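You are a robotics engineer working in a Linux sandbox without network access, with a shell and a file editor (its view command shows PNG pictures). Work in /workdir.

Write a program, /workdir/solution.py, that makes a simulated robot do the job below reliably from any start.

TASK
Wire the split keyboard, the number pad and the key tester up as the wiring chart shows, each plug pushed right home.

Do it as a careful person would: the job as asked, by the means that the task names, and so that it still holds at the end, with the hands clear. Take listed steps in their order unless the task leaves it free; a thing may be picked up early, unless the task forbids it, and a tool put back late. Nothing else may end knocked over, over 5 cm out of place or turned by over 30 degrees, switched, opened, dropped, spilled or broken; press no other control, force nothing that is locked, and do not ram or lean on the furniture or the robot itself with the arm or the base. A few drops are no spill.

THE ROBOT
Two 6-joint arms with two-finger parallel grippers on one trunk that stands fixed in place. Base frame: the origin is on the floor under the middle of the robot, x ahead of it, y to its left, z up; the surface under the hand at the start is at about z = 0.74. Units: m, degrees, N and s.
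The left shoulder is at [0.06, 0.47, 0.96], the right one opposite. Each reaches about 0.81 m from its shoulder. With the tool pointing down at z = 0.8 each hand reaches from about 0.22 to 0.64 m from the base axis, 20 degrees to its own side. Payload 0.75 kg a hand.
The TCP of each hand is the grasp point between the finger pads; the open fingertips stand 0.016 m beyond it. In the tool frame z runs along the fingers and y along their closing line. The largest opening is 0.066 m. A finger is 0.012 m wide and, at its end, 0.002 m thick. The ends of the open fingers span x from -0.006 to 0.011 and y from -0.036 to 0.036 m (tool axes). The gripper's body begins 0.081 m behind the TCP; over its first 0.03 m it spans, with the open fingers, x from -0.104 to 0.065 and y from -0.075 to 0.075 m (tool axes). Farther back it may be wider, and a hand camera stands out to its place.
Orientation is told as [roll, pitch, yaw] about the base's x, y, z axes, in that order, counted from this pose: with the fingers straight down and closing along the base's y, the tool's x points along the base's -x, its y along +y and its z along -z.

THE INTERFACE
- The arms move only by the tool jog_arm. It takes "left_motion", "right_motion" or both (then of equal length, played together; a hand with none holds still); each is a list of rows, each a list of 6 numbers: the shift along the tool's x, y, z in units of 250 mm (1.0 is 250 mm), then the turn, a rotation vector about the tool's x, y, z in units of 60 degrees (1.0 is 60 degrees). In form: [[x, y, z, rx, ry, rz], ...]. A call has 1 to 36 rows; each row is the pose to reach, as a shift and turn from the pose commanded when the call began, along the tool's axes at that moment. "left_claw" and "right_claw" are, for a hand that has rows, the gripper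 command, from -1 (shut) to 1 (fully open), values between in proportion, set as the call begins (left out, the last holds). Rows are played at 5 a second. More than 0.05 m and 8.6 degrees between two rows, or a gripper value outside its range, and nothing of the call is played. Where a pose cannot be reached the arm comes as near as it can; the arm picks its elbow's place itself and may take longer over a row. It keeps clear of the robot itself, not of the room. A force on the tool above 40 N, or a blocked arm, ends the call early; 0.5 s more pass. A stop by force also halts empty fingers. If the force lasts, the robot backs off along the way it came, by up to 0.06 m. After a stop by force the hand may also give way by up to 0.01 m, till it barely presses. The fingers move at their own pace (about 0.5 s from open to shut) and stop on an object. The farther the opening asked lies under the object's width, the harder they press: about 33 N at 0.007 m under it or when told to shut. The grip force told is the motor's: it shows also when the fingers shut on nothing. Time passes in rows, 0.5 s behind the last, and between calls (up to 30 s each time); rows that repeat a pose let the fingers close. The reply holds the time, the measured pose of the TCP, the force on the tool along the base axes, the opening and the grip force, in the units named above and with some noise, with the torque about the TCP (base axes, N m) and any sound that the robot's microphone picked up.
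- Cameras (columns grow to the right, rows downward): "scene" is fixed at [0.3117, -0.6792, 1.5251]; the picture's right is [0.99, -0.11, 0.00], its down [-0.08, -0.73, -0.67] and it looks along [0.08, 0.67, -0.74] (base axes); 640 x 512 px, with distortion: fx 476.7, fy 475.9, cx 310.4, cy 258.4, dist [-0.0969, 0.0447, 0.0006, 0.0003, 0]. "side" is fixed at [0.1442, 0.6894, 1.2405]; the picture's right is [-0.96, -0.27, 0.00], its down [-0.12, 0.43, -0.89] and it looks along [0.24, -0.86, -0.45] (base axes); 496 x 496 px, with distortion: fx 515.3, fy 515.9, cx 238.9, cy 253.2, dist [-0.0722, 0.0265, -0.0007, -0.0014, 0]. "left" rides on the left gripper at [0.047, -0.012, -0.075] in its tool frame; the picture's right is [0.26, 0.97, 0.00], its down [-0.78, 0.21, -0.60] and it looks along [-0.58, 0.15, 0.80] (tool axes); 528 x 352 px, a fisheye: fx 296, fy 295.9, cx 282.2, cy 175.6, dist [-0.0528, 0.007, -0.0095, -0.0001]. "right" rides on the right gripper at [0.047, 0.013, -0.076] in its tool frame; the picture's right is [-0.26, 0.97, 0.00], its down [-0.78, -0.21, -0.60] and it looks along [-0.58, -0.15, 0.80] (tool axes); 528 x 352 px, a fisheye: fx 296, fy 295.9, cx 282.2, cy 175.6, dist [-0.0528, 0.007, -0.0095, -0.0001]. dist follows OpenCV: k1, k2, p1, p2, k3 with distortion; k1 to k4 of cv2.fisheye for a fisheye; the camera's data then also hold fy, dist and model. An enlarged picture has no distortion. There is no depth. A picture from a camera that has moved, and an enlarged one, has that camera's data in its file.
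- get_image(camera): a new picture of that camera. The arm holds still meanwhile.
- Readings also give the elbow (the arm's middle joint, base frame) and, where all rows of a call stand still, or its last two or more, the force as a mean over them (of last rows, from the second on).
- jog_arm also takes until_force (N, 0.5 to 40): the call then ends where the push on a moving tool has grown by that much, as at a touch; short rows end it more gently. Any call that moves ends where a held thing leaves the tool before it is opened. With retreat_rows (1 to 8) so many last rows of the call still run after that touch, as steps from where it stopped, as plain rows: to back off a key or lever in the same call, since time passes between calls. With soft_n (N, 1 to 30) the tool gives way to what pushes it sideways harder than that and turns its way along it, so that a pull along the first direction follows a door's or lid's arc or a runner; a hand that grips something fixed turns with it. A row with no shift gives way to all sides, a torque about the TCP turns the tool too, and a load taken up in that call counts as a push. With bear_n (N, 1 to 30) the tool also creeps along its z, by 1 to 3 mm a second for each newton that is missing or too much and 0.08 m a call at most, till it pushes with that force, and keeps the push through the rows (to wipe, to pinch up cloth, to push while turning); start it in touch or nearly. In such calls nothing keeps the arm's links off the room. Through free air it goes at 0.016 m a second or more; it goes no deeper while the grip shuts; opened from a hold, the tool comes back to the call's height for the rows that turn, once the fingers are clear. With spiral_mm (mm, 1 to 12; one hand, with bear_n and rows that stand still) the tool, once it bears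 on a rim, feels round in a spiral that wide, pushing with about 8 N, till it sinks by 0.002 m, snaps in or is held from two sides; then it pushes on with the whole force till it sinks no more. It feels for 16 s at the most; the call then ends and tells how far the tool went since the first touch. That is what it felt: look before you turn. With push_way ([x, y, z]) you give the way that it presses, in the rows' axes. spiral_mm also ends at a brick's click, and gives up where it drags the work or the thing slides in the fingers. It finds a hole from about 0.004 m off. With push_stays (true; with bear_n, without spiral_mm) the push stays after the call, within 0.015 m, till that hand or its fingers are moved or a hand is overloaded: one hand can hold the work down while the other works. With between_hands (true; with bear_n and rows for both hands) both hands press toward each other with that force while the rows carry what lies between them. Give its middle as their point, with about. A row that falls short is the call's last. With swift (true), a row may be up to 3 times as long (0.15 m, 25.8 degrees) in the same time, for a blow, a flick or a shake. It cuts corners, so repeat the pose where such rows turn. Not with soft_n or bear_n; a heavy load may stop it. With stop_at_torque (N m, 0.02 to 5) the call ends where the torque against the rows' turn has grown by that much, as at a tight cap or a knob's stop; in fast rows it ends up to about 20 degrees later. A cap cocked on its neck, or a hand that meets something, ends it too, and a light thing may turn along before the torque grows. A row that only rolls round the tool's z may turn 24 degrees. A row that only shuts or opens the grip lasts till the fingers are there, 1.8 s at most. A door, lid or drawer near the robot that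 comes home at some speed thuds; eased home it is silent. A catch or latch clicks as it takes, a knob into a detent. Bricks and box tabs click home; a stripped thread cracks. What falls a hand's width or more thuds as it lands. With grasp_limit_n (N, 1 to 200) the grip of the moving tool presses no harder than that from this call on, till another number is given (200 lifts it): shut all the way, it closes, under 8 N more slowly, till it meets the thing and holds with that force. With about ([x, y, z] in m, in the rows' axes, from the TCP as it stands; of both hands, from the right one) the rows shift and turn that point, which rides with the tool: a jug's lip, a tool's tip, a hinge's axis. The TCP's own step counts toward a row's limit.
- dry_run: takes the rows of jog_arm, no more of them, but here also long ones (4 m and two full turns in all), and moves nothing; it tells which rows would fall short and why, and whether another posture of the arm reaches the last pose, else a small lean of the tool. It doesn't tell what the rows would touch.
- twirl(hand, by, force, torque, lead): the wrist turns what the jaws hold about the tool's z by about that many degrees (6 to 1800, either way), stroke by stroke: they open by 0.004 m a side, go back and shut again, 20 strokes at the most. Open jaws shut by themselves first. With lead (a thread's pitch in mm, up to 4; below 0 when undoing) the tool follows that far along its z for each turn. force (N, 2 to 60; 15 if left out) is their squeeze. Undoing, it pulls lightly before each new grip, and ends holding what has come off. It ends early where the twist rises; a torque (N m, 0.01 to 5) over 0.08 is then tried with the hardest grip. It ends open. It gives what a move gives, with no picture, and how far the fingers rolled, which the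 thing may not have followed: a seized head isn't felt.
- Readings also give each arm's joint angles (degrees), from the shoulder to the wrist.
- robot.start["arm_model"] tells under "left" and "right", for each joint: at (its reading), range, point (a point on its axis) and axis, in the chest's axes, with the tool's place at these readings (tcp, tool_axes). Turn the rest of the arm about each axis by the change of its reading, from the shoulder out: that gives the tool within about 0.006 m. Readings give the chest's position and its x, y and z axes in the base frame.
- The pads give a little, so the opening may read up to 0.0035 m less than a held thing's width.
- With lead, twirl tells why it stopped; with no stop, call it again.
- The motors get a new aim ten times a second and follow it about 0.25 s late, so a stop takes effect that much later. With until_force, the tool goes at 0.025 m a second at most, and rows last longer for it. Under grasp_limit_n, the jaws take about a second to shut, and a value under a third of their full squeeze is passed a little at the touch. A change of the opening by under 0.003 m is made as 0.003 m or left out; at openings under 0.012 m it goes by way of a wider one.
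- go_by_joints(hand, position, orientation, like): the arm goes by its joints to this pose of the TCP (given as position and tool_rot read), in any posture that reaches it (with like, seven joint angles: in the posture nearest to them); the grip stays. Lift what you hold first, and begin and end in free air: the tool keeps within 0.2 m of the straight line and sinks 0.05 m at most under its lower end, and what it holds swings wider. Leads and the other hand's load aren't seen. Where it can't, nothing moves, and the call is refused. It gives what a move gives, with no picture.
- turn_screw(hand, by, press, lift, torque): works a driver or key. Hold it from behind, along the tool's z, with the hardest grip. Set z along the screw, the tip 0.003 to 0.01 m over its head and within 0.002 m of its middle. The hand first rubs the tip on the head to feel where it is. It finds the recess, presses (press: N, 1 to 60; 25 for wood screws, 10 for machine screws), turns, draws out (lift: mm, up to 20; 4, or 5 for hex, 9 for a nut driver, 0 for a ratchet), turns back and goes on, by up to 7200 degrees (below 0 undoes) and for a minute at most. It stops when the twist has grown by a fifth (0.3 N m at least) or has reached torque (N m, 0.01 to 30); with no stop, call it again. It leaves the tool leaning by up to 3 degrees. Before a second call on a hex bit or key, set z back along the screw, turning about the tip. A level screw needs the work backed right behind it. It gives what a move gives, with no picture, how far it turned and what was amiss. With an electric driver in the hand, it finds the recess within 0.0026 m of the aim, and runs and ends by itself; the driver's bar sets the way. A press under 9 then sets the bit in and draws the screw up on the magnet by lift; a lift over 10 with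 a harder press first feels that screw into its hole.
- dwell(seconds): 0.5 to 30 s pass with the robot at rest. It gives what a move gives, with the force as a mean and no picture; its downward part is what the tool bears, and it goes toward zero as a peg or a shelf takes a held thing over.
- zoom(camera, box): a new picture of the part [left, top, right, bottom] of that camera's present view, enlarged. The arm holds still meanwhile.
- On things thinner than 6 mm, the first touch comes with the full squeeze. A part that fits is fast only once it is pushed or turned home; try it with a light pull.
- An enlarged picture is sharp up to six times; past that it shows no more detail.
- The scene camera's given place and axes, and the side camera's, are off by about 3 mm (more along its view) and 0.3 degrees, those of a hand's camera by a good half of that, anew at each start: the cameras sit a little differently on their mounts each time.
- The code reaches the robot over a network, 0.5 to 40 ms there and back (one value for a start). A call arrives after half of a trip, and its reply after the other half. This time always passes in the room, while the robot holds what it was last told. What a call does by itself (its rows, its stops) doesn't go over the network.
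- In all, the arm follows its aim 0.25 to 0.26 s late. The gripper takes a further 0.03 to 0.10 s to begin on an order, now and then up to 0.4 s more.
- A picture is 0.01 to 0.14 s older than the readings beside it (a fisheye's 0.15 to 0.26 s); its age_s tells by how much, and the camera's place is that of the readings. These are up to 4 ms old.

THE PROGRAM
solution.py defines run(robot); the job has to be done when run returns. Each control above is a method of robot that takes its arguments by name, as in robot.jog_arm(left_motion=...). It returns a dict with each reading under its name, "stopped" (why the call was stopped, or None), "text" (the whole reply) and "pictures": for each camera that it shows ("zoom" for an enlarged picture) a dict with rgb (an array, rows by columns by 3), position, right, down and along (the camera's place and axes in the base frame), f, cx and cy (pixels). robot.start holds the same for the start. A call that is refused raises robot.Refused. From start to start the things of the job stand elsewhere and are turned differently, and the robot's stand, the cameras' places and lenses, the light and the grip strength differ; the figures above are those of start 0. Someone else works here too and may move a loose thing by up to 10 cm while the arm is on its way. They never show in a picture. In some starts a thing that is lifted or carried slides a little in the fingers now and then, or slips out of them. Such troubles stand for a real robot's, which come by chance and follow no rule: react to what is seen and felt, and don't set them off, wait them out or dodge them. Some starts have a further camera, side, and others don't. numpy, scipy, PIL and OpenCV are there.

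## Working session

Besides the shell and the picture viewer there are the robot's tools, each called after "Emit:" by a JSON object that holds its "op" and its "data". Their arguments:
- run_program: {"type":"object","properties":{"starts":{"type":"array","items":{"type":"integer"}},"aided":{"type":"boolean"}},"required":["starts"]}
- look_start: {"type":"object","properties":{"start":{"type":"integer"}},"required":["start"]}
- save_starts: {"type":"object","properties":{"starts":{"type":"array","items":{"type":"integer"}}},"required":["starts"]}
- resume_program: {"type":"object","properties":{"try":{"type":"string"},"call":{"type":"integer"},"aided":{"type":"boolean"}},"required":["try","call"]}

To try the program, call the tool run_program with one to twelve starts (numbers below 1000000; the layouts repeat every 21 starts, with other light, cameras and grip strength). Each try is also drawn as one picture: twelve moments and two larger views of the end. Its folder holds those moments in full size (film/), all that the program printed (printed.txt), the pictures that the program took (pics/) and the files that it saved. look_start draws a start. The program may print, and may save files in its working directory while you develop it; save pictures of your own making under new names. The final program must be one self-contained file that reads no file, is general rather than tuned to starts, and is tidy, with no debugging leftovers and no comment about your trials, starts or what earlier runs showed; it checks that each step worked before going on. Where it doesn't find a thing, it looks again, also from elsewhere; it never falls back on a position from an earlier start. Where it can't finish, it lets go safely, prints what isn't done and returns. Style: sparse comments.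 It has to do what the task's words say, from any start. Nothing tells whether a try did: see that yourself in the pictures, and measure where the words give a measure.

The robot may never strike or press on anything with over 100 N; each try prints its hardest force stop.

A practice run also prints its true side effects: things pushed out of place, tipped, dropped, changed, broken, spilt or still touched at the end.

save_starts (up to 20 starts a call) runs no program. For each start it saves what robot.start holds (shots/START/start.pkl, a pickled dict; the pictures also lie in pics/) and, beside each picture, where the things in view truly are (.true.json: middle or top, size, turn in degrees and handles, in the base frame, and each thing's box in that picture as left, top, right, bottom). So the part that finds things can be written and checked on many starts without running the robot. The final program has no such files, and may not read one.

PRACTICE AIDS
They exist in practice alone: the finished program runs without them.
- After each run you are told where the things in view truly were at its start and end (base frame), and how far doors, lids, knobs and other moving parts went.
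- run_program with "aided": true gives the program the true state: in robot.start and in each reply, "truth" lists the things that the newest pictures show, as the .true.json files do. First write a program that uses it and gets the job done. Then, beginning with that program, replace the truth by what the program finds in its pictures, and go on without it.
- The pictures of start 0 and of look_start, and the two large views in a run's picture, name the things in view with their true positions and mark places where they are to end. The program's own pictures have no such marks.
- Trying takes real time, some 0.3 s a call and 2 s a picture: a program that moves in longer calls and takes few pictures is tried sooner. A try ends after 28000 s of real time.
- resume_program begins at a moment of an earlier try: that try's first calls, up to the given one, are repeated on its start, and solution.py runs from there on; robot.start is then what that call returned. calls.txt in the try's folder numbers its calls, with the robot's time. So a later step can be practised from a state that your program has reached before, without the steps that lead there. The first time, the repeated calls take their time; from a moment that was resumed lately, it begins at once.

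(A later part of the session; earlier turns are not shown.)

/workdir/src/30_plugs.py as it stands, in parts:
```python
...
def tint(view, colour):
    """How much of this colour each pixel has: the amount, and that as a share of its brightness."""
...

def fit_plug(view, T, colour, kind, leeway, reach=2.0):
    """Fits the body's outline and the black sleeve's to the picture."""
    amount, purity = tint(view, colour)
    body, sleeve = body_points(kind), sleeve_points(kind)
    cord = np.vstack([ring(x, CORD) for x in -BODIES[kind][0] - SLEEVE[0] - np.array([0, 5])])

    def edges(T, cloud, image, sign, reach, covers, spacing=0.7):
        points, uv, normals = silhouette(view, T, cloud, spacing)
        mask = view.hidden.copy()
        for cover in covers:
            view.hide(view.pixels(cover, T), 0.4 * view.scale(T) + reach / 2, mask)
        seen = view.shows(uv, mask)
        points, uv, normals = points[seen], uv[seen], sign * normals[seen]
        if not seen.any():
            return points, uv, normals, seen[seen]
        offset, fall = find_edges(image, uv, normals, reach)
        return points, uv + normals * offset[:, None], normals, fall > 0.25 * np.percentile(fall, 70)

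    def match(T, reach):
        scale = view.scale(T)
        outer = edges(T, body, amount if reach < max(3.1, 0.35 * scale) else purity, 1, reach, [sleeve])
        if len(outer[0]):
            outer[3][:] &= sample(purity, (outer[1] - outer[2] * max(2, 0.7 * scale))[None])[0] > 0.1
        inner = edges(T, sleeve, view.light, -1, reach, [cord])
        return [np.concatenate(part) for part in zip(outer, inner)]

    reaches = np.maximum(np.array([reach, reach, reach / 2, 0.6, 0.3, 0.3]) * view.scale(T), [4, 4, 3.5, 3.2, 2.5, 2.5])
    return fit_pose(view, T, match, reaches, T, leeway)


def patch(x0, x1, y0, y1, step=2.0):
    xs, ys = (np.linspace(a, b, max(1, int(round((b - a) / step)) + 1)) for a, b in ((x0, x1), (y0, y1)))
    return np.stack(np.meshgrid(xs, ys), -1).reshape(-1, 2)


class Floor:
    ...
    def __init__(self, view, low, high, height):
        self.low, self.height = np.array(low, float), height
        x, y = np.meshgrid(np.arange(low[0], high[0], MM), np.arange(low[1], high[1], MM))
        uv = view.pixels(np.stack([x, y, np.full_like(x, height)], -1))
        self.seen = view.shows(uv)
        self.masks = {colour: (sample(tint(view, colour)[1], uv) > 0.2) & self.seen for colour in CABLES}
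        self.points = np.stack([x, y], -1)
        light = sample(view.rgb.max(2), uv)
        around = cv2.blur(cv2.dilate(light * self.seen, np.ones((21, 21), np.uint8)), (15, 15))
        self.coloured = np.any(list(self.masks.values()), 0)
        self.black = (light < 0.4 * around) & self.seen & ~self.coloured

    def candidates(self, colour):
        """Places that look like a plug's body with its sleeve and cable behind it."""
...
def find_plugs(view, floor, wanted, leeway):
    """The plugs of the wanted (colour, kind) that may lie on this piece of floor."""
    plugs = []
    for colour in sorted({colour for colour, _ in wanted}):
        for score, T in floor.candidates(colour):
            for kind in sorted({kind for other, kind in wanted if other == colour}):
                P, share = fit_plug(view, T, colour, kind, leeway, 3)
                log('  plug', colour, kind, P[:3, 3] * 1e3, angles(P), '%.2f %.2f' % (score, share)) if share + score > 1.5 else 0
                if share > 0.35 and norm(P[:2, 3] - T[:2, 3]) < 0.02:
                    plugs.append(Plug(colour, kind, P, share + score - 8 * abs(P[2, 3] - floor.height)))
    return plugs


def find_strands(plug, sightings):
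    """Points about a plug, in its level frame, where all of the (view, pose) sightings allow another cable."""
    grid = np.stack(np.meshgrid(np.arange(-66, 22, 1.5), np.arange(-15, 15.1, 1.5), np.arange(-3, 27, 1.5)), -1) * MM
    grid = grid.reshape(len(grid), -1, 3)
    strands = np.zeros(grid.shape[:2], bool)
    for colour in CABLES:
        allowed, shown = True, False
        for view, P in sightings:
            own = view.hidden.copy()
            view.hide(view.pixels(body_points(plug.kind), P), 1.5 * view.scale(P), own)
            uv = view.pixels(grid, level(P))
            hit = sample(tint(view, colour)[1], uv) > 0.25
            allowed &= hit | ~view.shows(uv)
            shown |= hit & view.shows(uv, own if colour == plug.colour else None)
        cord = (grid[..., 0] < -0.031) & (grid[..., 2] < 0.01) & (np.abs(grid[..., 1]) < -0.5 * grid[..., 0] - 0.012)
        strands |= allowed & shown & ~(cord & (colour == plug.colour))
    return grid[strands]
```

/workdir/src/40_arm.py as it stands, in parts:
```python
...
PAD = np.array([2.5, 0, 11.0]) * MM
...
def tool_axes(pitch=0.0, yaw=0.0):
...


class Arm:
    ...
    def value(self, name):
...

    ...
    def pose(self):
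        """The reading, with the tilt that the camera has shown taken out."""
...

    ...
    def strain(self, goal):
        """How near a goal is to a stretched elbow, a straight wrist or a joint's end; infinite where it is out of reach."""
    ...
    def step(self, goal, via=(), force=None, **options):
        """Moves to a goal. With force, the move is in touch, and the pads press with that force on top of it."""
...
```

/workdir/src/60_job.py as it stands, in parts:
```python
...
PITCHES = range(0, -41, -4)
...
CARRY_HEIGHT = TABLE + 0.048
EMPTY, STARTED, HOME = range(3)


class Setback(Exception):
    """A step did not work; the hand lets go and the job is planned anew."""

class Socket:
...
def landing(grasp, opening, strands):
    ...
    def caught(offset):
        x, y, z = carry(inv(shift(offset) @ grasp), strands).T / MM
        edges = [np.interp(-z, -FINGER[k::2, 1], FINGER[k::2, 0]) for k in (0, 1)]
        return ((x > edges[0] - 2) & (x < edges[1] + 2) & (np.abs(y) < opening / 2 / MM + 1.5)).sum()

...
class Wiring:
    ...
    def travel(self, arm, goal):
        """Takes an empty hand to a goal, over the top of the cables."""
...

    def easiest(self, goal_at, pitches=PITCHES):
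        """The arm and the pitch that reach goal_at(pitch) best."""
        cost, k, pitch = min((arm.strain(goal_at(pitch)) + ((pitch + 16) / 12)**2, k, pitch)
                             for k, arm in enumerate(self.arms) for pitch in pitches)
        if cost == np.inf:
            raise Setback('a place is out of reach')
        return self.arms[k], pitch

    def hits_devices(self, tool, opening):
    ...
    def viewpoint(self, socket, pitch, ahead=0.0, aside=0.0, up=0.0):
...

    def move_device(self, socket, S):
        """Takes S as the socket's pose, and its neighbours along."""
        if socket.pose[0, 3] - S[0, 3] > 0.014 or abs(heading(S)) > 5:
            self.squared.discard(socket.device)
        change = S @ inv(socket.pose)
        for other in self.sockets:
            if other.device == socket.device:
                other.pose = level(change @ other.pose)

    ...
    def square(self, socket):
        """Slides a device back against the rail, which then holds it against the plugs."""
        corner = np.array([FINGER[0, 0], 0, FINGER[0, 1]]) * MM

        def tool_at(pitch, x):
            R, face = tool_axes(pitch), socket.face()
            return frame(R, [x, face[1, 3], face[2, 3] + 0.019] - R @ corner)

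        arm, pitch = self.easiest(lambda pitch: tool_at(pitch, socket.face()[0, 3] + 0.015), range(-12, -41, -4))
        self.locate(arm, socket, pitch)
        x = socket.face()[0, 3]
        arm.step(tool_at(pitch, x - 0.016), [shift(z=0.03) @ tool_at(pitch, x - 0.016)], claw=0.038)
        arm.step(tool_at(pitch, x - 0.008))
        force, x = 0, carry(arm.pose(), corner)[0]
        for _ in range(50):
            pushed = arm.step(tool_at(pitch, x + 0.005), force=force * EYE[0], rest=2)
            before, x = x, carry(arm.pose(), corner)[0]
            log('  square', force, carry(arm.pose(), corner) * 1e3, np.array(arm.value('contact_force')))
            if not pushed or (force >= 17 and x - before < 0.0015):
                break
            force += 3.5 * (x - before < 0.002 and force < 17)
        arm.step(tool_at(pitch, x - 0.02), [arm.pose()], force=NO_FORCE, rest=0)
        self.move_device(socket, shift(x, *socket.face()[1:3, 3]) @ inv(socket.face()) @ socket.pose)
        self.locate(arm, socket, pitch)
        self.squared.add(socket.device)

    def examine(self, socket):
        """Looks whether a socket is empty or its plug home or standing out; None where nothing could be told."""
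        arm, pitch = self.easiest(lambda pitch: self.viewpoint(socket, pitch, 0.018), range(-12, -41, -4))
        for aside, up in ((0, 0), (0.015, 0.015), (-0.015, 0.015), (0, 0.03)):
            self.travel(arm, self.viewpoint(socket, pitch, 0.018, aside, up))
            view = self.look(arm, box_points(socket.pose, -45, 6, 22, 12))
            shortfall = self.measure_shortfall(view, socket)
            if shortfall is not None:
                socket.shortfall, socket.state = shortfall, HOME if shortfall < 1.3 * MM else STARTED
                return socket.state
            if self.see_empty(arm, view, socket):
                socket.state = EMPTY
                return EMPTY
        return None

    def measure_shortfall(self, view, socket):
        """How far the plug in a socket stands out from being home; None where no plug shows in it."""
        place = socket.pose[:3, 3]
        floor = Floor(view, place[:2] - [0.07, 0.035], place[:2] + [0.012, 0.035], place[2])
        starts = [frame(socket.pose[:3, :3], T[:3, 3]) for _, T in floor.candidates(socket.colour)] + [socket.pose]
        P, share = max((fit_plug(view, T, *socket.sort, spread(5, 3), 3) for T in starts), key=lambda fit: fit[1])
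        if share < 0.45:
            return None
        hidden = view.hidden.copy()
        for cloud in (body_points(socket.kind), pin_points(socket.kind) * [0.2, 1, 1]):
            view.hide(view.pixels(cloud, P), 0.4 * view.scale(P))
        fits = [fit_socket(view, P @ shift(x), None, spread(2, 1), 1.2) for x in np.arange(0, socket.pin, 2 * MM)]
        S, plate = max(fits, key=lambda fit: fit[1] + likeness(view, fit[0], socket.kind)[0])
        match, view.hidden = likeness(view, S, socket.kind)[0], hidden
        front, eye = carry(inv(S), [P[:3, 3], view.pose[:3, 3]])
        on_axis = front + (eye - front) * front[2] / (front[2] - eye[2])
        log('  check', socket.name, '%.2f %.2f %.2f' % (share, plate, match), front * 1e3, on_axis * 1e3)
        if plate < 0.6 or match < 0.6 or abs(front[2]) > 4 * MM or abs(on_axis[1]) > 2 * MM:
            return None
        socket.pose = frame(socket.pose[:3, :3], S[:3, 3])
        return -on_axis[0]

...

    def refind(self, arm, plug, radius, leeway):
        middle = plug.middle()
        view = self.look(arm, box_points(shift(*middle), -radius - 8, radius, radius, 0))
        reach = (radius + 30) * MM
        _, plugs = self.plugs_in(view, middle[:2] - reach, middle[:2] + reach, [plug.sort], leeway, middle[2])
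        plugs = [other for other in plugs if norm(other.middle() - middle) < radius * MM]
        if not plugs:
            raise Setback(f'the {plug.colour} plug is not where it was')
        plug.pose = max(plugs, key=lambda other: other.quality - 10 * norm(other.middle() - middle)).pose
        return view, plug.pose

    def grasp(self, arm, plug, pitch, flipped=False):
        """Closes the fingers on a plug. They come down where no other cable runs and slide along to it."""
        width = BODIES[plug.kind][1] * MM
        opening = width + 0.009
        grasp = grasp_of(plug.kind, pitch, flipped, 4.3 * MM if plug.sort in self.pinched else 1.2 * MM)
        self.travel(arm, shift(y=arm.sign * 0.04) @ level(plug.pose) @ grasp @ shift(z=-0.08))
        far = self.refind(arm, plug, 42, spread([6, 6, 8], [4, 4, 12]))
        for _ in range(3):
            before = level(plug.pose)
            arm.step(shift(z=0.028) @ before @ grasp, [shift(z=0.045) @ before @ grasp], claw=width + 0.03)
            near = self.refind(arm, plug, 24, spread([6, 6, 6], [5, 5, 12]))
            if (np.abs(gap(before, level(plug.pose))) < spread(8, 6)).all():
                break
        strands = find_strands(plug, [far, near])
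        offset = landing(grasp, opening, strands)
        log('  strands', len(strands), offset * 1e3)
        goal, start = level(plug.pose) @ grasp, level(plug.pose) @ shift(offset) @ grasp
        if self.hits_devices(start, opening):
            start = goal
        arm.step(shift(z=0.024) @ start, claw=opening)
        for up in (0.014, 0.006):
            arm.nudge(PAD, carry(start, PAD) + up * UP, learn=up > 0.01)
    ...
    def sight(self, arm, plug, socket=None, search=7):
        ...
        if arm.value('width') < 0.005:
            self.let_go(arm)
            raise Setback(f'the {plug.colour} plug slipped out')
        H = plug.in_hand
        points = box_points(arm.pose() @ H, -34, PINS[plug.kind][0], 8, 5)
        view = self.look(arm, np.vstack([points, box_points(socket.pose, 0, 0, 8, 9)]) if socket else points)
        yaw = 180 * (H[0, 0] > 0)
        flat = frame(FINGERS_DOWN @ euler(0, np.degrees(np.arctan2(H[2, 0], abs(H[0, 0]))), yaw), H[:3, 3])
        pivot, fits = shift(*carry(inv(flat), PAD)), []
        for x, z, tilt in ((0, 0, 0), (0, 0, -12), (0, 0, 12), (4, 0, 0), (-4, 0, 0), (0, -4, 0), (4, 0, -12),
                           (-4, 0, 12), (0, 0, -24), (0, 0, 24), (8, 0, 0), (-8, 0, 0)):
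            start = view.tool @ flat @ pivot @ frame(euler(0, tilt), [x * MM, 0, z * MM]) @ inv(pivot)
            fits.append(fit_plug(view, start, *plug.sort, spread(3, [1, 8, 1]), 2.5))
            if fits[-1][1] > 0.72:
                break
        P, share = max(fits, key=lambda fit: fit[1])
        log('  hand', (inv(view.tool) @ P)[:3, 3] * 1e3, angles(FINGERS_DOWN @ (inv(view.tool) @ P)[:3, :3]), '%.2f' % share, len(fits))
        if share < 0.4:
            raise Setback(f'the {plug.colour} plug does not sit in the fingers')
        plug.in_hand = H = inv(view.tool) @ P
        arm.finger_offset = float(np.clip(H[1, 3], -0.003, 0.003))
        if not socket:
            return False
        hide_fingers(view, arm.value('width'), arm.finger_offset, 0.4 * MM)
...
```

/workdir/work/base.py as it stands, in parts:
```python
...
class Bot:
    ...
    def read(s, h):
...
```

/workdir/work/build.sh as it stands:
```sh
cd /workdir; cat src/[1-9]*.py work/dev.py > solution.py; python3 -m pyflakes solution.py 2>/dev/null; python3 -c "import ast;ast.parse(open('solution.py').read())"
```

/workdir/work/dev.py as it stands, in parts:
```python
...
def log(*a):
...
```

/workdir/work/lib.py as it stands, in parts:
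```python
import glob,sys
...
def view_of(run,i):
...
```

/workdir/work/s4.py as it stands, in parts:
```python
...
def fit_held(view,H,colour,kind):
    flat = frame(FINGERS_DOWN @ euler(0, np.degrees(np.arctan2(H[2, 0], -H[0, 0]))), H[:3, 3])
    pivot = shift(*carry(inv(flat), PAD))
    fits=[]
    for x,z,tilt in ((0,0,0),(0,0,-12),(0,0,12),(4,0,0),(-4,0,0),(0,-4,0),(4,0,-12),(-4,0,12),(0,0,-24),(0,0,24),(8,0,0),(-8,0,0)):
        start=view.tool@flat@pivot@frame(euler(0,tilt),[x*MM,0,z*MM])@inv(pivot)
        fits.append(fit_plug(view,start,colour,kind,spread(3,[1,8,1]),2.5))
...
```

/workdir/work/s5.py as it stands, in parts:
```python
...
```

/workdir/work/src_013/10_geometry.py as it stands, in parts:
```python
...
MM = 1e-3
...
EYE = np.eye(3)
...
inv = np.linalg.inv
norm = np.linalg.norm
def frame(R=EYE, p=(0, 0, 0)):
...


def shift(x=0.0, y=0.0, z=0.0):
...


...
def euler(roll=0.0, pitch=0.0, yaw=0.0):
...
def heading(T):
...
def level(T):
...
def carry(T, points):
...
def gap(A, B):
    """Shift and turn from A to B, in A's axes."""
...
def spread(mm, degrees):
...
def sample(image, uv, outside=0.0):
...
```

View /workdir/work/v.jpg

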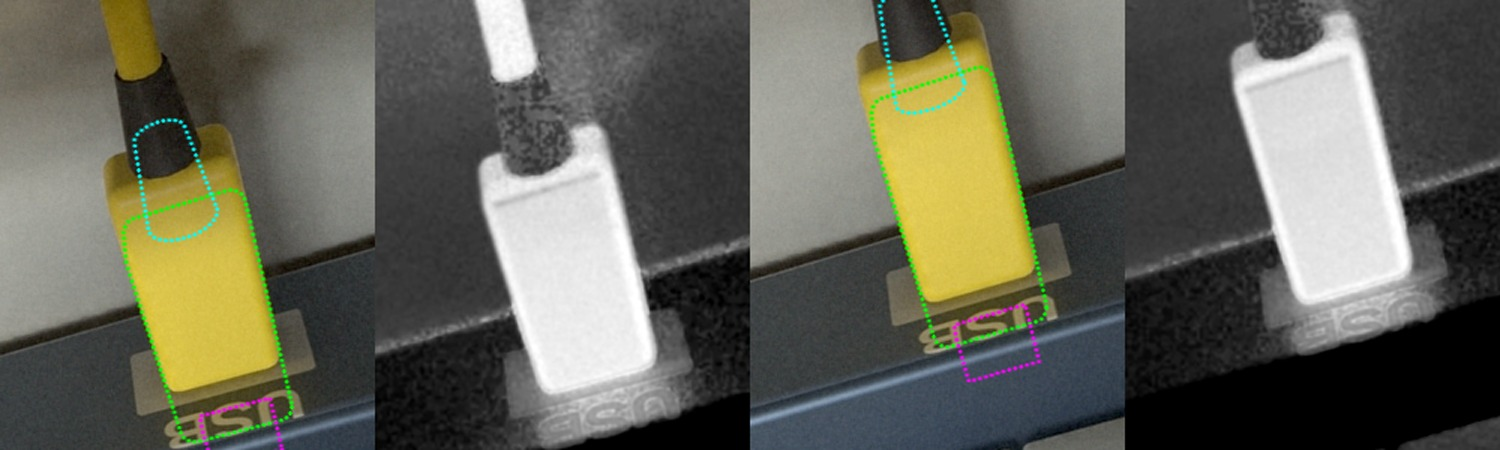

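```bash
cd /workdir && python3 - <<'EOF'
p='src/30_plugs.py'; s=open(p).read()
s=s.replace('''def fit_plug(view''','''def has_colour(view, colour, uv):
    """Which pixels have the colour itself, and not just its glow on something near."""
    purity = tint(view, colour)[1]
    return sample(purity, uv) > max(0.2, 0.5 * np.percentile(purity[::2, ::2], 99.7))


def fit_plug(view''',1)
s=s.replace("(sample(tint(view, colour)[1], uv) > 0.2) & self.seen","has_colour(view, colour, uv) & self.seen")
s=s.replace("hit = sample(tint(view, colour)[1], uv) > 0.25","hit = has_colour(view, colour, uv)")
s=s.replace('''def patch(x0''','''def best_fit(view, starts, sort, leeway, reach):
    """The first good fit from these starts, else the best."""
    fits = []
    for T in starts:
        fits.append(fit_plug(view, T, *sort, leeway, reach))
        if fits[-1][1] > 0.72:
            break
    return max(fits, key=lambda fit: fit[1])


def patch(x0''',1)
s=s.replace('''                P, share = fit_plug(view, T, colour, kind, leeway, 3)
''','''                nudges = [(0, 0), (-4, 0), (4, 0), (0, -9), (0, 9)][:5 if score > 1.3 else 1]
                starts = [T @ shift(-0.013) @ frame(euler(yaw=yaw), [x * MM, 0, 0]) @ shift(0.013) for x, yaw in nudges]
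                P, share = best_fit(view, starts, (colour, kind), leeway, 3)
''')
open(p,'w').write(s)

p='src/60_job.py'; s=open(p).read()
def rep(a,b):
    global s
    assert s.count(a)==1,(s.count(a),a)
    s=s.replace(a,b)
rep('''        starts = [frame(socket.pose[:3, :3], T[:3, 3]) for _, T in floor.candidates(socket.colour)] + [socket.pose]
        P, share = max((fit_plug(view, T, *socket.sort, spread(5, 3), 3) for T in starts), key=lambda fit: fit[1])
''','''        places = [T[:3, 3] for _, T in floor.candidates(socket.colour) if norm(T[:3, 3] - place) < 0.025] + [place]
        starts = [frame(euler(yaw=heading(socket.pose)), p) @ shift(x) for x in (0, -0.005, 0.005) for p in places]
        P, share = best_fit(view, starts, socket.sort, spread(6, 4), 3)
''')
rep('''        pivot, fits = shift(*carry(inv(flat), PAD)), []
        for x, z, tilt in ((0, 0, 0), (0, 0, -12), (0, 0, 12), (4, 0, 0), (-4, 0, 0), (0, -4, 0), (4, 0, -12),
                           (-4, 0, 12), (0, 0, -24), (0, 0, 24), (8, 0, 0), (-8, 0, 0)):
            start = view.tool @ flat @ pivot @ frame(euler(0, tilt), [x * MM, 0, z * MM]) @ inv(pivot)
            fits.append(fit_plug(view, start, *plug.sort, spread(3, [1, 8, 1]), 2.5))
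            if fits[-1][1] > 0.72:
                break
        P, share = max(fits, key=lambda fit: fit[1])
''','''        pivot = shift(*carry(inv(flat), PAD))
        starts = [view.tool @ flat @ pivot @ frame(euler(0, tilt), [x * MM, 0, z * MM]) @ inv(pivot) for x, z, tilt in SLIPS]
        P, share = best_fit(view, starts, plug.sort, spread(3, [1, 8, 1]), 2.5)
''')
rep(", '%.2f' % share, len(fits))",", '%.2f' % share)")
rep('''EMPTY, STARTED, HOME = range(3)
''','''EMPTY, STARTED, HOME = range(3)
# Ways in which a plug may have moved in the fingers: along, up (mm) and tilted (degrees).
SLIPS = [(0, 0, 0), (0, 0, -12), (0, 0, 12), (4, 0, 0), (-4, 0, 0), (0, -4, 0), (4, 0, -12), (-4, 0, 12),
         (0, 0, -24), (0, 0, 24), (8, 0, 0), (-8, 0, 0), (-12, 0, 0), (12, 0, 0), (0, -5, 20), (0, -5, -20)]
''')
# far view
rep('''        self.travel(arm, shift(y=arm.sign * 0.04) @ level(plug.pose) @ grasp @ shift(z=-0.08))
        far = self.refind(arm, plug, 42, spread([6, 6, 8], [4, 4, 12]))
        for _ in range(3):
            before = level(plug.pose)
            arm.step(shift(z=0.028) @ before @ grasp, [shift(z=0.045) @ before @ grasp], claw=width + 0.03)
            near = self.refind(arm, plug, 24, spread([6, 6, 6], [5, 5, 12]))
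            if (np.abs(gap(before, level(plug.pose))) < spread(8, 6)).all():
                break
''','''        for x, y, z in ((0.008, 0.04, -0.075), (0.015, 0, -0.1), (0.015, -0.03, -0.08)):
            above = level(plug.pose) @ grasp @ shift(x, arm.sign * y, z)
            self.travel(arm, above if arm.strain(above) < np.inf else level(plug.pose) @ grasp @ shift(z=z))
            far = self.refind(arm, plug, 45, spread([6, 6, 8], [4, 4, 12]))
            if far:
                break
        for _ in range(3):
            before = level(plug.pose)
            if far:
                arm.step(shift(z=0.028) @ before @ grasp, [shift(z=0.045) @ before @ grasp], claw=width + 0.03)
            near = far and self.refind(arm, plug, 24, spread([6, 6, 6], [5, 5, 12]))
            if not near:
                raise Setback(f'the {plug.colour} plug is not where it was')
            if (np.abs(gap(before, level(plug.pose))) < spread(8, 6)).all():
                break
''')
rep('''        if not plugs:
            raise Setback(f'the {plug.colour} plug is not where it was')
        plug.pose = max''','''        if not plugs:
            return None
        plug.pose = max''')
rep('''    def refind(self, arm, plug, radius, leeway):
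''','''    def refind(self, arm, plug, radius, leeway):
        """Measures a plug anew; gives the view and the plug's pose, or None."""
''')
# squaring
rep('''        def tool_at(pitch, x):
            R, face = tool_axes(pitch), socket.face()
            return frame(R, [x, face[1, 3], face[2, 3] + 0.019] - R @ corner)

        arm, pitch = self.easiest(lambda pitch: tool_at(pitch, socket.face()[0, 3] + 0.015), range(-12, -41, -4))
''','''        def tool_at(pitch, x):
            R, (_, y, z) = tool_axes(pitch), socket.face()[:3, 3]
            return frame(R, [x, y + 0.008 * np.sign(y) * (abs(y) < 0.04), z + 0.019] - R @ corner)

        rail = max(other.face()[0, 3] for other in self.sockets)
        arm, pitch = self.easiest(lambda pitch: tool_at(pitch, rail))
''')
rep('''            pushed = arm.step(tool_at(pitch, x + 0.005), force=force * EYE[0], rest=2)''','''            pushed = arm.step(tool_at(pitch, x + 0.004), force=force * EYE[0], rest=2)''')
rep('''            if not pushed or (force >= 17 and x - before < 0.0015):
                break
            force += 3.5 * (x - before < 0.002 and force < 17)
''','''            stuck = x - before < 0.0015
            if not pushed or (stuck and (force >= 17 or arm.value('contact_force')[0] < -27)):
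                break
            force += 3.5 * stuck
''')
rep('''    def easiest(self, goal_at, pitches=PITCHES):
        """The arm and the pitch that reach goal_at(pitch) best."""
        cost, k, pitch = min((arm.strain(goal_at(pitch)) + ((pitch + 16) / 12)**2, k, pitch)
                             for k, arm in enumerate(self.arms) for pitch in pitches)
        if cost == np.inf:
            raise Setback('a place is out of reach')
        return self.arms[k], pitch
''','''    def easiest(self, goal_at):
        """The arm and the pitch that reach goal_at(pitch) best."""
        cost, k, pitch = min((arm.strain(goal_at(pitch)) + ((pitch + 16) / 12)**2, k, pitch)
                             for k, arm in enumerate(self.arms) for pitch in PITCHES[3:])
        if cost == np.inf:
            return self.arms[int(goal_at(0)[1, 3] < 0)], PITCHES[-1]
        return self.arms[k], pitch
''')
rep("self.viewpoint(socket, pitch, 0.018), range(-12, -41, -4))","self.viewpoint(socket, pitch, 0.018))")
rep("if socket.pose[0, 3] - S[0, 3] > 0.014 or abs(heading(S)) > 5:","if socket.pose[0, 3] - S[0, 3] > 0.014 or abs(heading(S) - heading(socket.pose)) > 6:")
open(p,'w').write(s)
EOF
sh work/build.sh; cd work; cat > s6.py <<'EOF'
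from lib import *
import lib
lib.log=lambda *a: print(*a)
np.set_printoptions(precision=1)
s=Socket('number pad','USB','usb_c',0)
for i in (52,53,54,55):
    s.pose=frame(euler(0,0,-2),np.array([493.5,-23.5,758.5])*MM)
    print(lib.Wiring.measure_shortfall(None,view_of('015_start0',i),s))
EOF
python3 s6.py; python3 s5.py | tail -14
```

```text
  check number pad USB 0.98 1.00 0.85 [ 0.6  0.2 -0.7] [0.1 0.2 0. ]
-8.533874776464557e-05
  check number pad USB 0.82 1.00 0.81 [ 0.6  0.1 -0.7] [0.1 0.3 0. ]
-8.613136737712696e-05
  check number pad USB 0.97 1.00 0.91 [ 0.7  0.4 -0.8] [0.1 0.3 0. ]
-5.9107819500380725e-05
  check number pad USB 0.99 1.00 0.85 [ 0.7  0.2 -0.9] [0.1 0.2 0. ]
-8.406371363354299e-05
pic 113 -0.0017
  plug blue usb_a [382.2 -27.1 740.6] [-0.6  1.4  4.6] 1.80 0.86
  plug blue usb_c [381.6 -28.8 743.6] [0.8 1.5 1.4] 1.80 0.54
  plug yellow usb_a [471.1  75.7 739. ] [4.7 0.7 1.1] 1.80 0.99
  plug yellow usb_c [467.7  72.6 745.1] [ 0.4  1.7 -1.4] 1.80 0.67
  plug yellow usb_a [391.2  71.7 744.7] [ -0.3   0.8 -22.8] 1.72 0.71
  plug yellow usb_c [391.3  70.7 742.8] [  0.8  -0.1 -22.2] 1.72 0.65
  plug yellow usb_a [339.2 107.3 745.2] [ -0.3  -0.1 138.1] 1.40 0.25
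  plug yellow usb_c [339.8 102.2 740.6] [ -1.5  -0.4 148.9] 1.40 0.50
  t 1.4
107 2231 [-66.  -10.5  -3. ] [21.  15.  25.5] 6.0 0.04
111 588 [-66.   -3.   10.5] [15.  15.  25.5] 0.0 0.03
137 1273 [-66. -15.  -3.] [-19.5  15.   25.5] 0.0 0.03
26 269 [-66.   -3.   10.5] [-40.5   0.   25.5] 0.0 0.03
```

```bash
cd /workdir && sed -i 's|(np.abs(y) < opening / 2 / MM + 1.5)|(np.abs(y) < opening / 2 / MM + 3)|' src/60_job.py && sh work/build.sh && cat > work/sum.py <<'EOF'
import sys,re,glob
for run in sys.argv[1:]:
  for d in sorted(glob.glob(f'/workdir/runs/{run}*')):
    print('==',d.split('/')[-1]); line='';pic=0;last=None;rep=0
    out=[]
    for l in open(d+'/log.txt'):
        w=l.split()
        if not w: continue
        n=[float(x) for x in re.findall(r'-?\d+\.?\d*',l[l.find('['):])] if '[' in l else []
        if w[0]=='pic': pic=int(w[1])
        elif w[0]=='JOB':
            out.append(line)
            name=l[4:l.find('[')].strip() if '[' in l else l[4:].strip()
            line='%d %s'%(pic,name)+(' (%d,%d|%d) %s'%(n[0],n[1],n[5],' '.join(w[-5:-1])) if n else '')
        elif w[0]=='SHIFT': line+=' SHIFT(%s %s %s %s->%d,%d|%d)'%(w[1][0],w[2],w[3],w[4][0],n[0],n[1],n[3])
        elif w[0]=='strands' and float(w[2]): line+=' land%+d'%float(w[2])
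        elif w[0]=='down' and (abs(n[1])>2.5 or abs(n[2])>2.2): line+=' down%s'%n[:3]
        elif w[0]=='grip': line+=' g'+w[1]
        elif w[0]=='pressed': line+=' P%s%s'%(w[1],'' if n[3] else '(miss %s)'%n[:3])
        elif w[0]=='check':
            f=[float(x) for x in l[:l.find('[')].split()[-3:]]
            line+=' c%.1f'%-n[3] if f[1]>=0.6 and f[2]>=0.6 else ' c?'
        elif w[0]=='SETBACK': line+=' !!'+' '.join(w[1:])
        elif 'heard' in l and 'heard: snap\n' not in l: line+=' <%s@%d>'%(l[l.find('heard')+7:].strip()[:30],pic)
        elif 'stopped in' in l: line+=' <STOP@%d %s>'%(pic,l[l.find('hand)')+6:][:22] if 'force on' not in l else re.search(r'limit at (\d+)',l).group(1)+'N')
    out.append(line)
    for l in out[:24]:
        if l: print(l[:330])
    if len(out)>24: print('...',len(out),out[-1][:200])
EOF
```

```text
(no output)
```

Emit:
{"op": "run_program", "data": {"starts": [3,5,15,20], "aided": true}}

```text
start 3: the program ran to its end; ended at 765 s after 617 calls; force stops 0; side effects: none; picture: runs/016_start3/film.png
truly, at the start (base frame, m): red cable middle [0.372, 0.125, 0.743]; red plug middle [0.471, 0.165, 0.745], turned -95.0 degrees; red plug middle [0.462, 0.066, 0.745], turned -95.0 degrees; yellow cable middle [0.34, 0.049, 0.744]; yellow plug middle [0.421, 0.122, 0.744], turned -74.0 degrees; yellow plug middle [0.441, 0.022, 0.744], turned -76.0 degrees; blue cable middle [0.354, -0.124, 0.742]; blue plug middle [0.447, -0.017, 0.744], turned -82.0 degrees; blue plug middle [0.471, -0.204, 0.744], turned -82.0 degrees; green cable middle [0.337, -0.328, 0.743]; green plug middle [0.408, -0.245, 0.745], turned -68.0 degrees; green plug middle [0.445, -0.338, 0.745], turned -68.0 degrees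; power pack middle [0.576, 0.254, 0.773], turned -82.0 degrees; key tester middle [0.582, 0.132, 0.767], turned -85.0 degrees; number pad middle [0.591, -0.018, 0.761], turned -97.0 degrees; main keyboard half middle [0.598, -0.153, 0.761], turned -90.0 degrees
truly, at the end (base frame, m): red cable middle [0.448, 0.191, 0.755]; red plug middle [0.536, 0.254, 0.768], turned -88.0 degrees; red plug middle [0.536, 0.177, 0.768], turned -88.0 degrees; yellow cable middle [0.457, 0.072, 0.753]; yellow plug middle [0.536, 0.094, 0.768], turned -91.0 degrees; yellow plug middle [0.534, -0.021, 0.755], turned -93.0 degrees; blue cable middle [0.44, 0.01, 0.751]; blue plug middle [0.536, 0.136, 0.768], turned -90.0 degrees; blue plug middle [0.535, -0.118, 0.755], turned -90.0 degrees; green cable middle [0.442, -0.23, 0.748]; green plug middle [0.538, -0.193, 0.755], turned -90.0 degrees; green plug middle [0.538, -0.271, 0.755], turned -92.0 degrees; second keyboard half middle [0.597, -0.313, 0.761], turned -92.0 degrees; power pack middle [0.599, 0.255, 0.773], turned -90.0 degrees; main keyboard half middle [0.599, -0.153, 0.761], turned -90.0 degrees; key tester middle [0.599, 0.136, 0.767], turned -90.0 degrees

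start 5: the program ran to its end; ended at 767 s after 654 calls; force stops 0; side effects: none; picture: runs/016_start5/film.png
truly, at the start (base frame, m): red cable middle [0.35, 0.231, 0.743]; red plug middle [0.451, 0.278, 0.745], turned -87.0 degrees; red plug middle [0.438, 0.184, 0.745], turned -89.0 degrees; yellow cable middle [0.366, 0.1, 0.743]; yellow plug middle [0.463, 0.118, 0.744], turned -110.0 degrees; yellow plug middle [0.446, 0.026, 0.744], turned -109.0 degrees; blue cable middle [0.368, -0.151, 0.742]; blue plug middle [0.467, -0.049, 0.744], turned -86.0 degrees; blue plug middle [0.479, -0.238, 0.744], turned -86.0 degrees; green cable middle [0.289, -0.255, 0.742]; green plug middle [0.378, -0.193, 0.745], turned -82.0 degrees; green plug middle [0.392, -0.292, 0.745], turned -83.0 degrees; power pack middle [0.579, 0.255, 0.773], turned -84.0 degrees; key tester middle [0.587, 0.132, 0.767], turned -92.0 degrees; number pad middle [0.587, -0.002, 0.761], turned -85.0 degrees; main keyboard half middle [0.581, -0.145, 0.761], turned -88.0 degrees
truly, at the end (base frame, m): red cable middle [0.442, 0.215, 0.754]; red plug middle [0.535, 0.255, 0.768], turned -91.0 degrees; red plug middle [0.536, 0.175, 0.768], turned -90.0 degrees; yellow cable middle [0.442, 0.048, 0.75]; yellow plug middle [0.536, 0.091, 0.768], turned -90.0 degrees; yellow plug middle [0.535, 0.001, 0.755], turned -90.0 degrees; blue cable middle [0.438, 0.007, 0.751]; blue plug middle [0.536, 0.133, 0.768], turned -90.0 degrees; blue plug middle [0.535, -0.114, 0.755], turned -90.0 degrees; green cable middle [0.441, -0.229, 0.747]; green plug middle [0.538, -0.188, 0.755], turned -91.0 degrees; green plug middle [0.537, -0.273, 0.755], turned -90.0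 degrees; second keyboard half middle [0.599, -0.313, 0.761], turned -90.0 degrees; power pack middle [0.598, 0.254, 0.773], turned -91.0 degrees; main keyboard half middle [0.599, -0.148, 0.761], turned -90.0 degrees; key tester middle [0.599, 0.133, 0.767], turned -90.0 degrees

start 15: the program ran to its end; ended at 779 s after 626 calls; force stops 0; side effects: none; picture: runs/016_start15/film.png
truly, at the start (base frame, m): red cable middle [0.365, 0.399, 0.743]; red plug middle [0.465, 0.437, 0.745], turned -97.0 degrees; red plug middle [0.453, 0.338, 0.745], turned -97.0 degrees; yellow cable middle [0.391, 0.268, 0.743]; yellow plug middle [0.497, 0.269, 0.744], turned -118.0 degrees; yellow plug middle [0.45, 0.181, 0.744], turned -117.0 degrees; blue cable middle [0.366, 0.005, 0.743]; blue plug middle [0.461, 0.111, 0.744], turned -84.0 degrees; blue plug middle [0.48, -0.078, 0.744], turned -84.0 degrees; green cable middle [0.348, -0.035, 0.743]; green plug middle [0.456, -0.025, 0.745], turned -112.0 degrees; green plug middle [0.419, -0.118, 0.745], turned -112.0 degrees; power pack middle [0.589, 0.393, 0.773], turned -93.0 degrees; key tester middle [0.593, 0.267, 0.767], turned -90.0 degrees; main keyboard half middle [0.57, -0.005, 0.761], turned -89.0 degrees; second keyboard half middle [0.58, -0.174, 0.761], turned -91.0 degrees
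truly, at the end (base frame, m): red cable middle [0.442, 0.349, 0.754]; red plug middle [0.535, 0.391, 0.767], turned -89.0 degrees; red plug middle [0.535, 0.309, 0.768], turned -89.0 degrees; yellow cable middle [0.443, 0.174, 0.751]; yellow plug middle [0.536, 0.226, 0.768], turned -90.0 degrees; yellow plug middle [0.535, 0.123, 0.755], turned -90.0 degrees; blue cable middle [0.436, 0.148, 0.751]; blue plug middle [0.536, 0.268, 0.768], turned -90.0 degrees; blue plug middle [0.535, 0.029, 0.755], turned -90.0 degrees; green cable middle [0.442, -0.088, 0.747]; green plug middle [0.538, -0.046, 0.755], turned -90.0 degrees; green plug middle [0.538, -0.133, 0.755], turned -90.0 degrees; power pack middle [0.599, 0.392, 0.773], turned -89.0 degrees; key tester middle [0.599, 0.268, 0.767], turned -90.0 degrees; second keyboard half middle [0.599, -0.173, 0.761], turned -90.0 degrees; number pad middle [0.599, 0.123, 0.761], turned -90.0 degrees

start 20: the program ran to its end; ended at 891 s after 735 calls; force stops 0; side effects: none; picture: runs/016_start20/film.png
truly, at the start (base frame, m): red cable middle [0.341, 0.084, 0.744]; red plug middle [0.416, 0.159, 0.745], turned -73.0 degrees; red plug middle [0.446, 0.063, 0.745], turned -74.0 degrees; yellow cable middle [0.382, 0.061, 0.743]; yellow plug middle [0.475, 0.113, 0.744], turned -88.0 degrees; yellow plug middle [0.475, 0.014, 0.744], turned -90.0 degrees; blue cable middle [0.395, -0.179, 0.742]; blue plug middle [0.5, -0.083, 0.744], turned -90.0 degrees; blue plug middle [0.501, -0.273, 0.744], turned -89.0 degrees; green cable middle [0.335, -0.167, 0.744]; green plug middle [0.444, -0.157, 0.745], turned -113.0 degrees; green plug middle [0.405, -0.25, 0.745], turned -112.0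 degrees; key tester middle [0.577, 0.12, 0.767], turned -91.0 degrees; power pack middle [0.59, 0.245, 0.773], turned -93.0 degrees; number pad middle [0.575, -0.013, 0.761], turned -91.0 degrees; main keyboard half middle [0.598, -0.153, 0.761], turned -90.0 degrees
truly, at the end (base frame, m): red cable middle [0.442, 0.204, 0.754]; red plug middle [0.536, 0.244, 0.768], turned -91.0 degrees; red plug middle [0.535, 0.162, 0.768], turned -89.0 degrees; yellow cable middle [0.442, 0.033, 0.75]; yellow plug middle [0.536, 0.078, 0.768], turned -90.0 degrees; yellow plug middle [0.534, -0.015, 0.755], turned -91.0 degrees; blue cable middle [0.455, -0.037, 0.756]; blue plug middle [0.535, 0.119, 0.767], turned -87.0 degrees; blue plug middle [0.535, -0.118, 0.755], turned -90.0 degrees; green cable middle [0.449, -0.208, 0.748]; green plug middle [0.538, -0.193, 0.755], turned -91.0 degrees; green plug middle [0.538, -0.278, 0.755], turned -90.0 degrees; second keyboard half middle [0.599, -0.318, 0.761], turned -90.0 degrees; power pack middle [0.599, 0.244, 0.773], turned -91.0 degrees; main keyboard half middle [0.599, -0.153, 0.761], turned -90.0 degrees; key tester middle [0.599, 0.12, 0.767], turned -90.0 degrees
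```

```bash
cd /workdir && python3 work/sum.py 016
```

```text
== 016_start15
25 power pack OUT (485,438|-6) 2.64 left -8 0.4 g9.9 P18 c0.6
40 key tester POWER (460,313|4) 2.68 left -8 0.3 g9.9 P15 c1.2
53 key tester USB 2 (505,246|-28) 2.66 left -12 0.1 g14.9 P15 c-0.1
66 number pad USB (456,161|-2) 2.67 left -16 0.0 g11.9 P15 c-0.1
82 key tester USB 1 (466,96|7) 2.61 left -16 0.0 land-24 g14.9 P18 c0.1
97 main half LINK (454,-49|-27) 2.33 right -20 0.0 land+12 g8.9 P18 c0.6
118 main half USB (467,-111|-89) 2.57 left -20 inf SHIFT(b 1 -12 F->418,-87|-40) g11.9
129 main half USB (409,-88|-73) 2.34 left -24 0.0 land-6 g11.9 P15 c0.0
142 second half LINK (425,-144|-40) 2.59 right -16 0.0 g8.9 !!second half LINK does not show past the plug
149 second half LINK (515,-146|-2) 2.72 right -20 0.0 g8.9 P18 c0.4 c0.6 c1.3 c0.1 c-0.1 c-0.1 c0.0 c0.6 c0.5
== 016_start20
23 power pack OUT (428,170|17) 2.62 left -16 0.0 g10.1 P15 c0.3
36 key tester USB 2 (488,127|5) 2.64 left -16 0.0 g15.1 P15 c0.2
51 key tester POWER (468,45|-57) 2.50 left -16 0.0 land-6 g9.9 P11 c1.1
62 number pad USB (488,25|2) 2.68 right -36 0.3 g12.2 P21(miss [-0.8, -3.6, 1.5]) P11(miss [-1.3, 3.2, 0.9]) P11(miss [-0.1, 2.9, 0.5]) P11(miss [-0.1, 2.9, 0.5]) !!the plug did not go into number pad USB
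100 main half USB (503,-259|-2) 2.34 right -16 0.0 down[-0.4, -0.1, 2.7] g11.9 P18 c-0.1
115 second half LINK (453,-184|-5) 2.12 right -16 0.0 land+6 down[3.4, 0.9, 2.5] g9.0 P18 c0.1
134 main half LINK (478,-152|9) 2.45 right -16 0.0 land-12 g9.0 P15 c0.5
146 number pad USB (483,-10|-12) 2.68 right -36 0.3 g11.9 P18 c-0.2
161 key tester USB 1 (447,-97|54) 2.24 left 0 inf SHIFT(b 1 -16 F->427,-28|0) g14.8 <STOP@163  the held thing left t>
172 key tester USB 1 (449,-111|34) 2.30 left 0 inf SHIFT(b 1 -16 F->427,-38|0) g15.1
175 key tester USB 1 (432,-26|18) 2.56 left 0 inf SHIFT(b 1 -16 F->424,-79|-40) g15.1
186 key tester USB 1 (423,-68|-4) 2.67 left -36 4.2 g15.1 P15 c0.7 c0.3 c1.1 c0.7 c0.2 c-0.2 c-0.1 c0.5 c0.1
== 016_start3
24 power pack OUT (484,158|-5) 2.55 left -16 0.0 g9.8 P15 c0.4
41 key tester USB 2 (437,122|9) 2.55 left -16 0.0 g14.9 P15 c0.1
56 key tester POWER (474,53|-39) 2.55 left -16 0.0 g9.8 P15 c0.3
70 number pad USB (458,1|-52) 2.42 right -28 inf SHIFT(y 0 -16 F->426,12|0) land-6 g12.0
75 number pad USB (426,10|-32) 2.61 right -28 inf SHIFT(y 0 -16 F->476,17|0) down[0.2, -2.6, 1.3] g12.0
81 number pad USB (471,11|-18) 2.66 right -28 inf SHIFT(y 0 -16 F->473,64|40) g12.0
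86 number pad USB (470,62|10) 2.53 right -40 2.2 g12.0 P7(miss [-2.8, 3.4, -0.2]) P11 c0.2
106 key tester USB 1 (459,-23|5) 2.56 left -28 2.3 land-6 g14.9 P18 c0.1
121 main half USB (467,-193|-53) 2.27 right -16 0.0 down[0.9, 1.5, 4.1] g12.0 P21 c-0.1
137 main half LINK (416,-239|20) 2.41 right -12 0.2 down[1.0, -0.2, 3.4] g8.9 P18 c0.2
149 second half LINK (455,-339|-28) 2.59 right -16 0.0 down[0.2, 0.5, 6.4] g9.1 P18 c0.0 c0.5 c0.3 c0.1 c0.1 c0.1 c-0.1 c0.2 c0.1
== 016_start5
23 power pack OUT (449,285|5) 2.66 left -12 0.1 g9.9 P18 c0.4
38 key tester POWER (460,168|-18) 2.63 left -16 0.0 g9.9 !!the red plug sits badly in the fingers
47 key tester USB 2 (467,122|-18) 2.65 left -16 0.0 g15.0 P21 c0.2
63 number pad USB (453,29|-7) 2.65 left -40 0.0 g11.9 P15 c-0.1
79 key tester USB 1 (467,-40|3) 2.46 left 0 inf SHIFT(b 1 -16 F->426,-21|0) g15.0
84 key tester USB 1 (418,-14|11) 2.52 left -16 0.0 down[-0.3, -3.2, -0.7] g15.0 P3(miss [-1.1, -4.1, -0.7]) P3(miss [-1.2, -5.0, 0.2]) P18 c0.1
112 main half USB (475,-216|-55) 2.36 right -16 0.0 g11.9 P18 c-0.0
128 main half LINK (429,-53|30) 2.28 right -16 0.0 g8.8 P18 c0.3
141 second half LINK (405,-295|-48) 2.66 right -16 0.0 g8.8 P18 c1.1
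154 key tester POWER (492,196|1) 2.72 left -20 0.0 g9.9 !!the red plug sits badly in the fingers
159 key tester POWER (484,216|3) 2.72 left -12 0.0 g9.9 P18 c0.4 c0.4 c0.4 c0.1 c0.2 c-0.2 c-0.1 c0.2 c1.1
```

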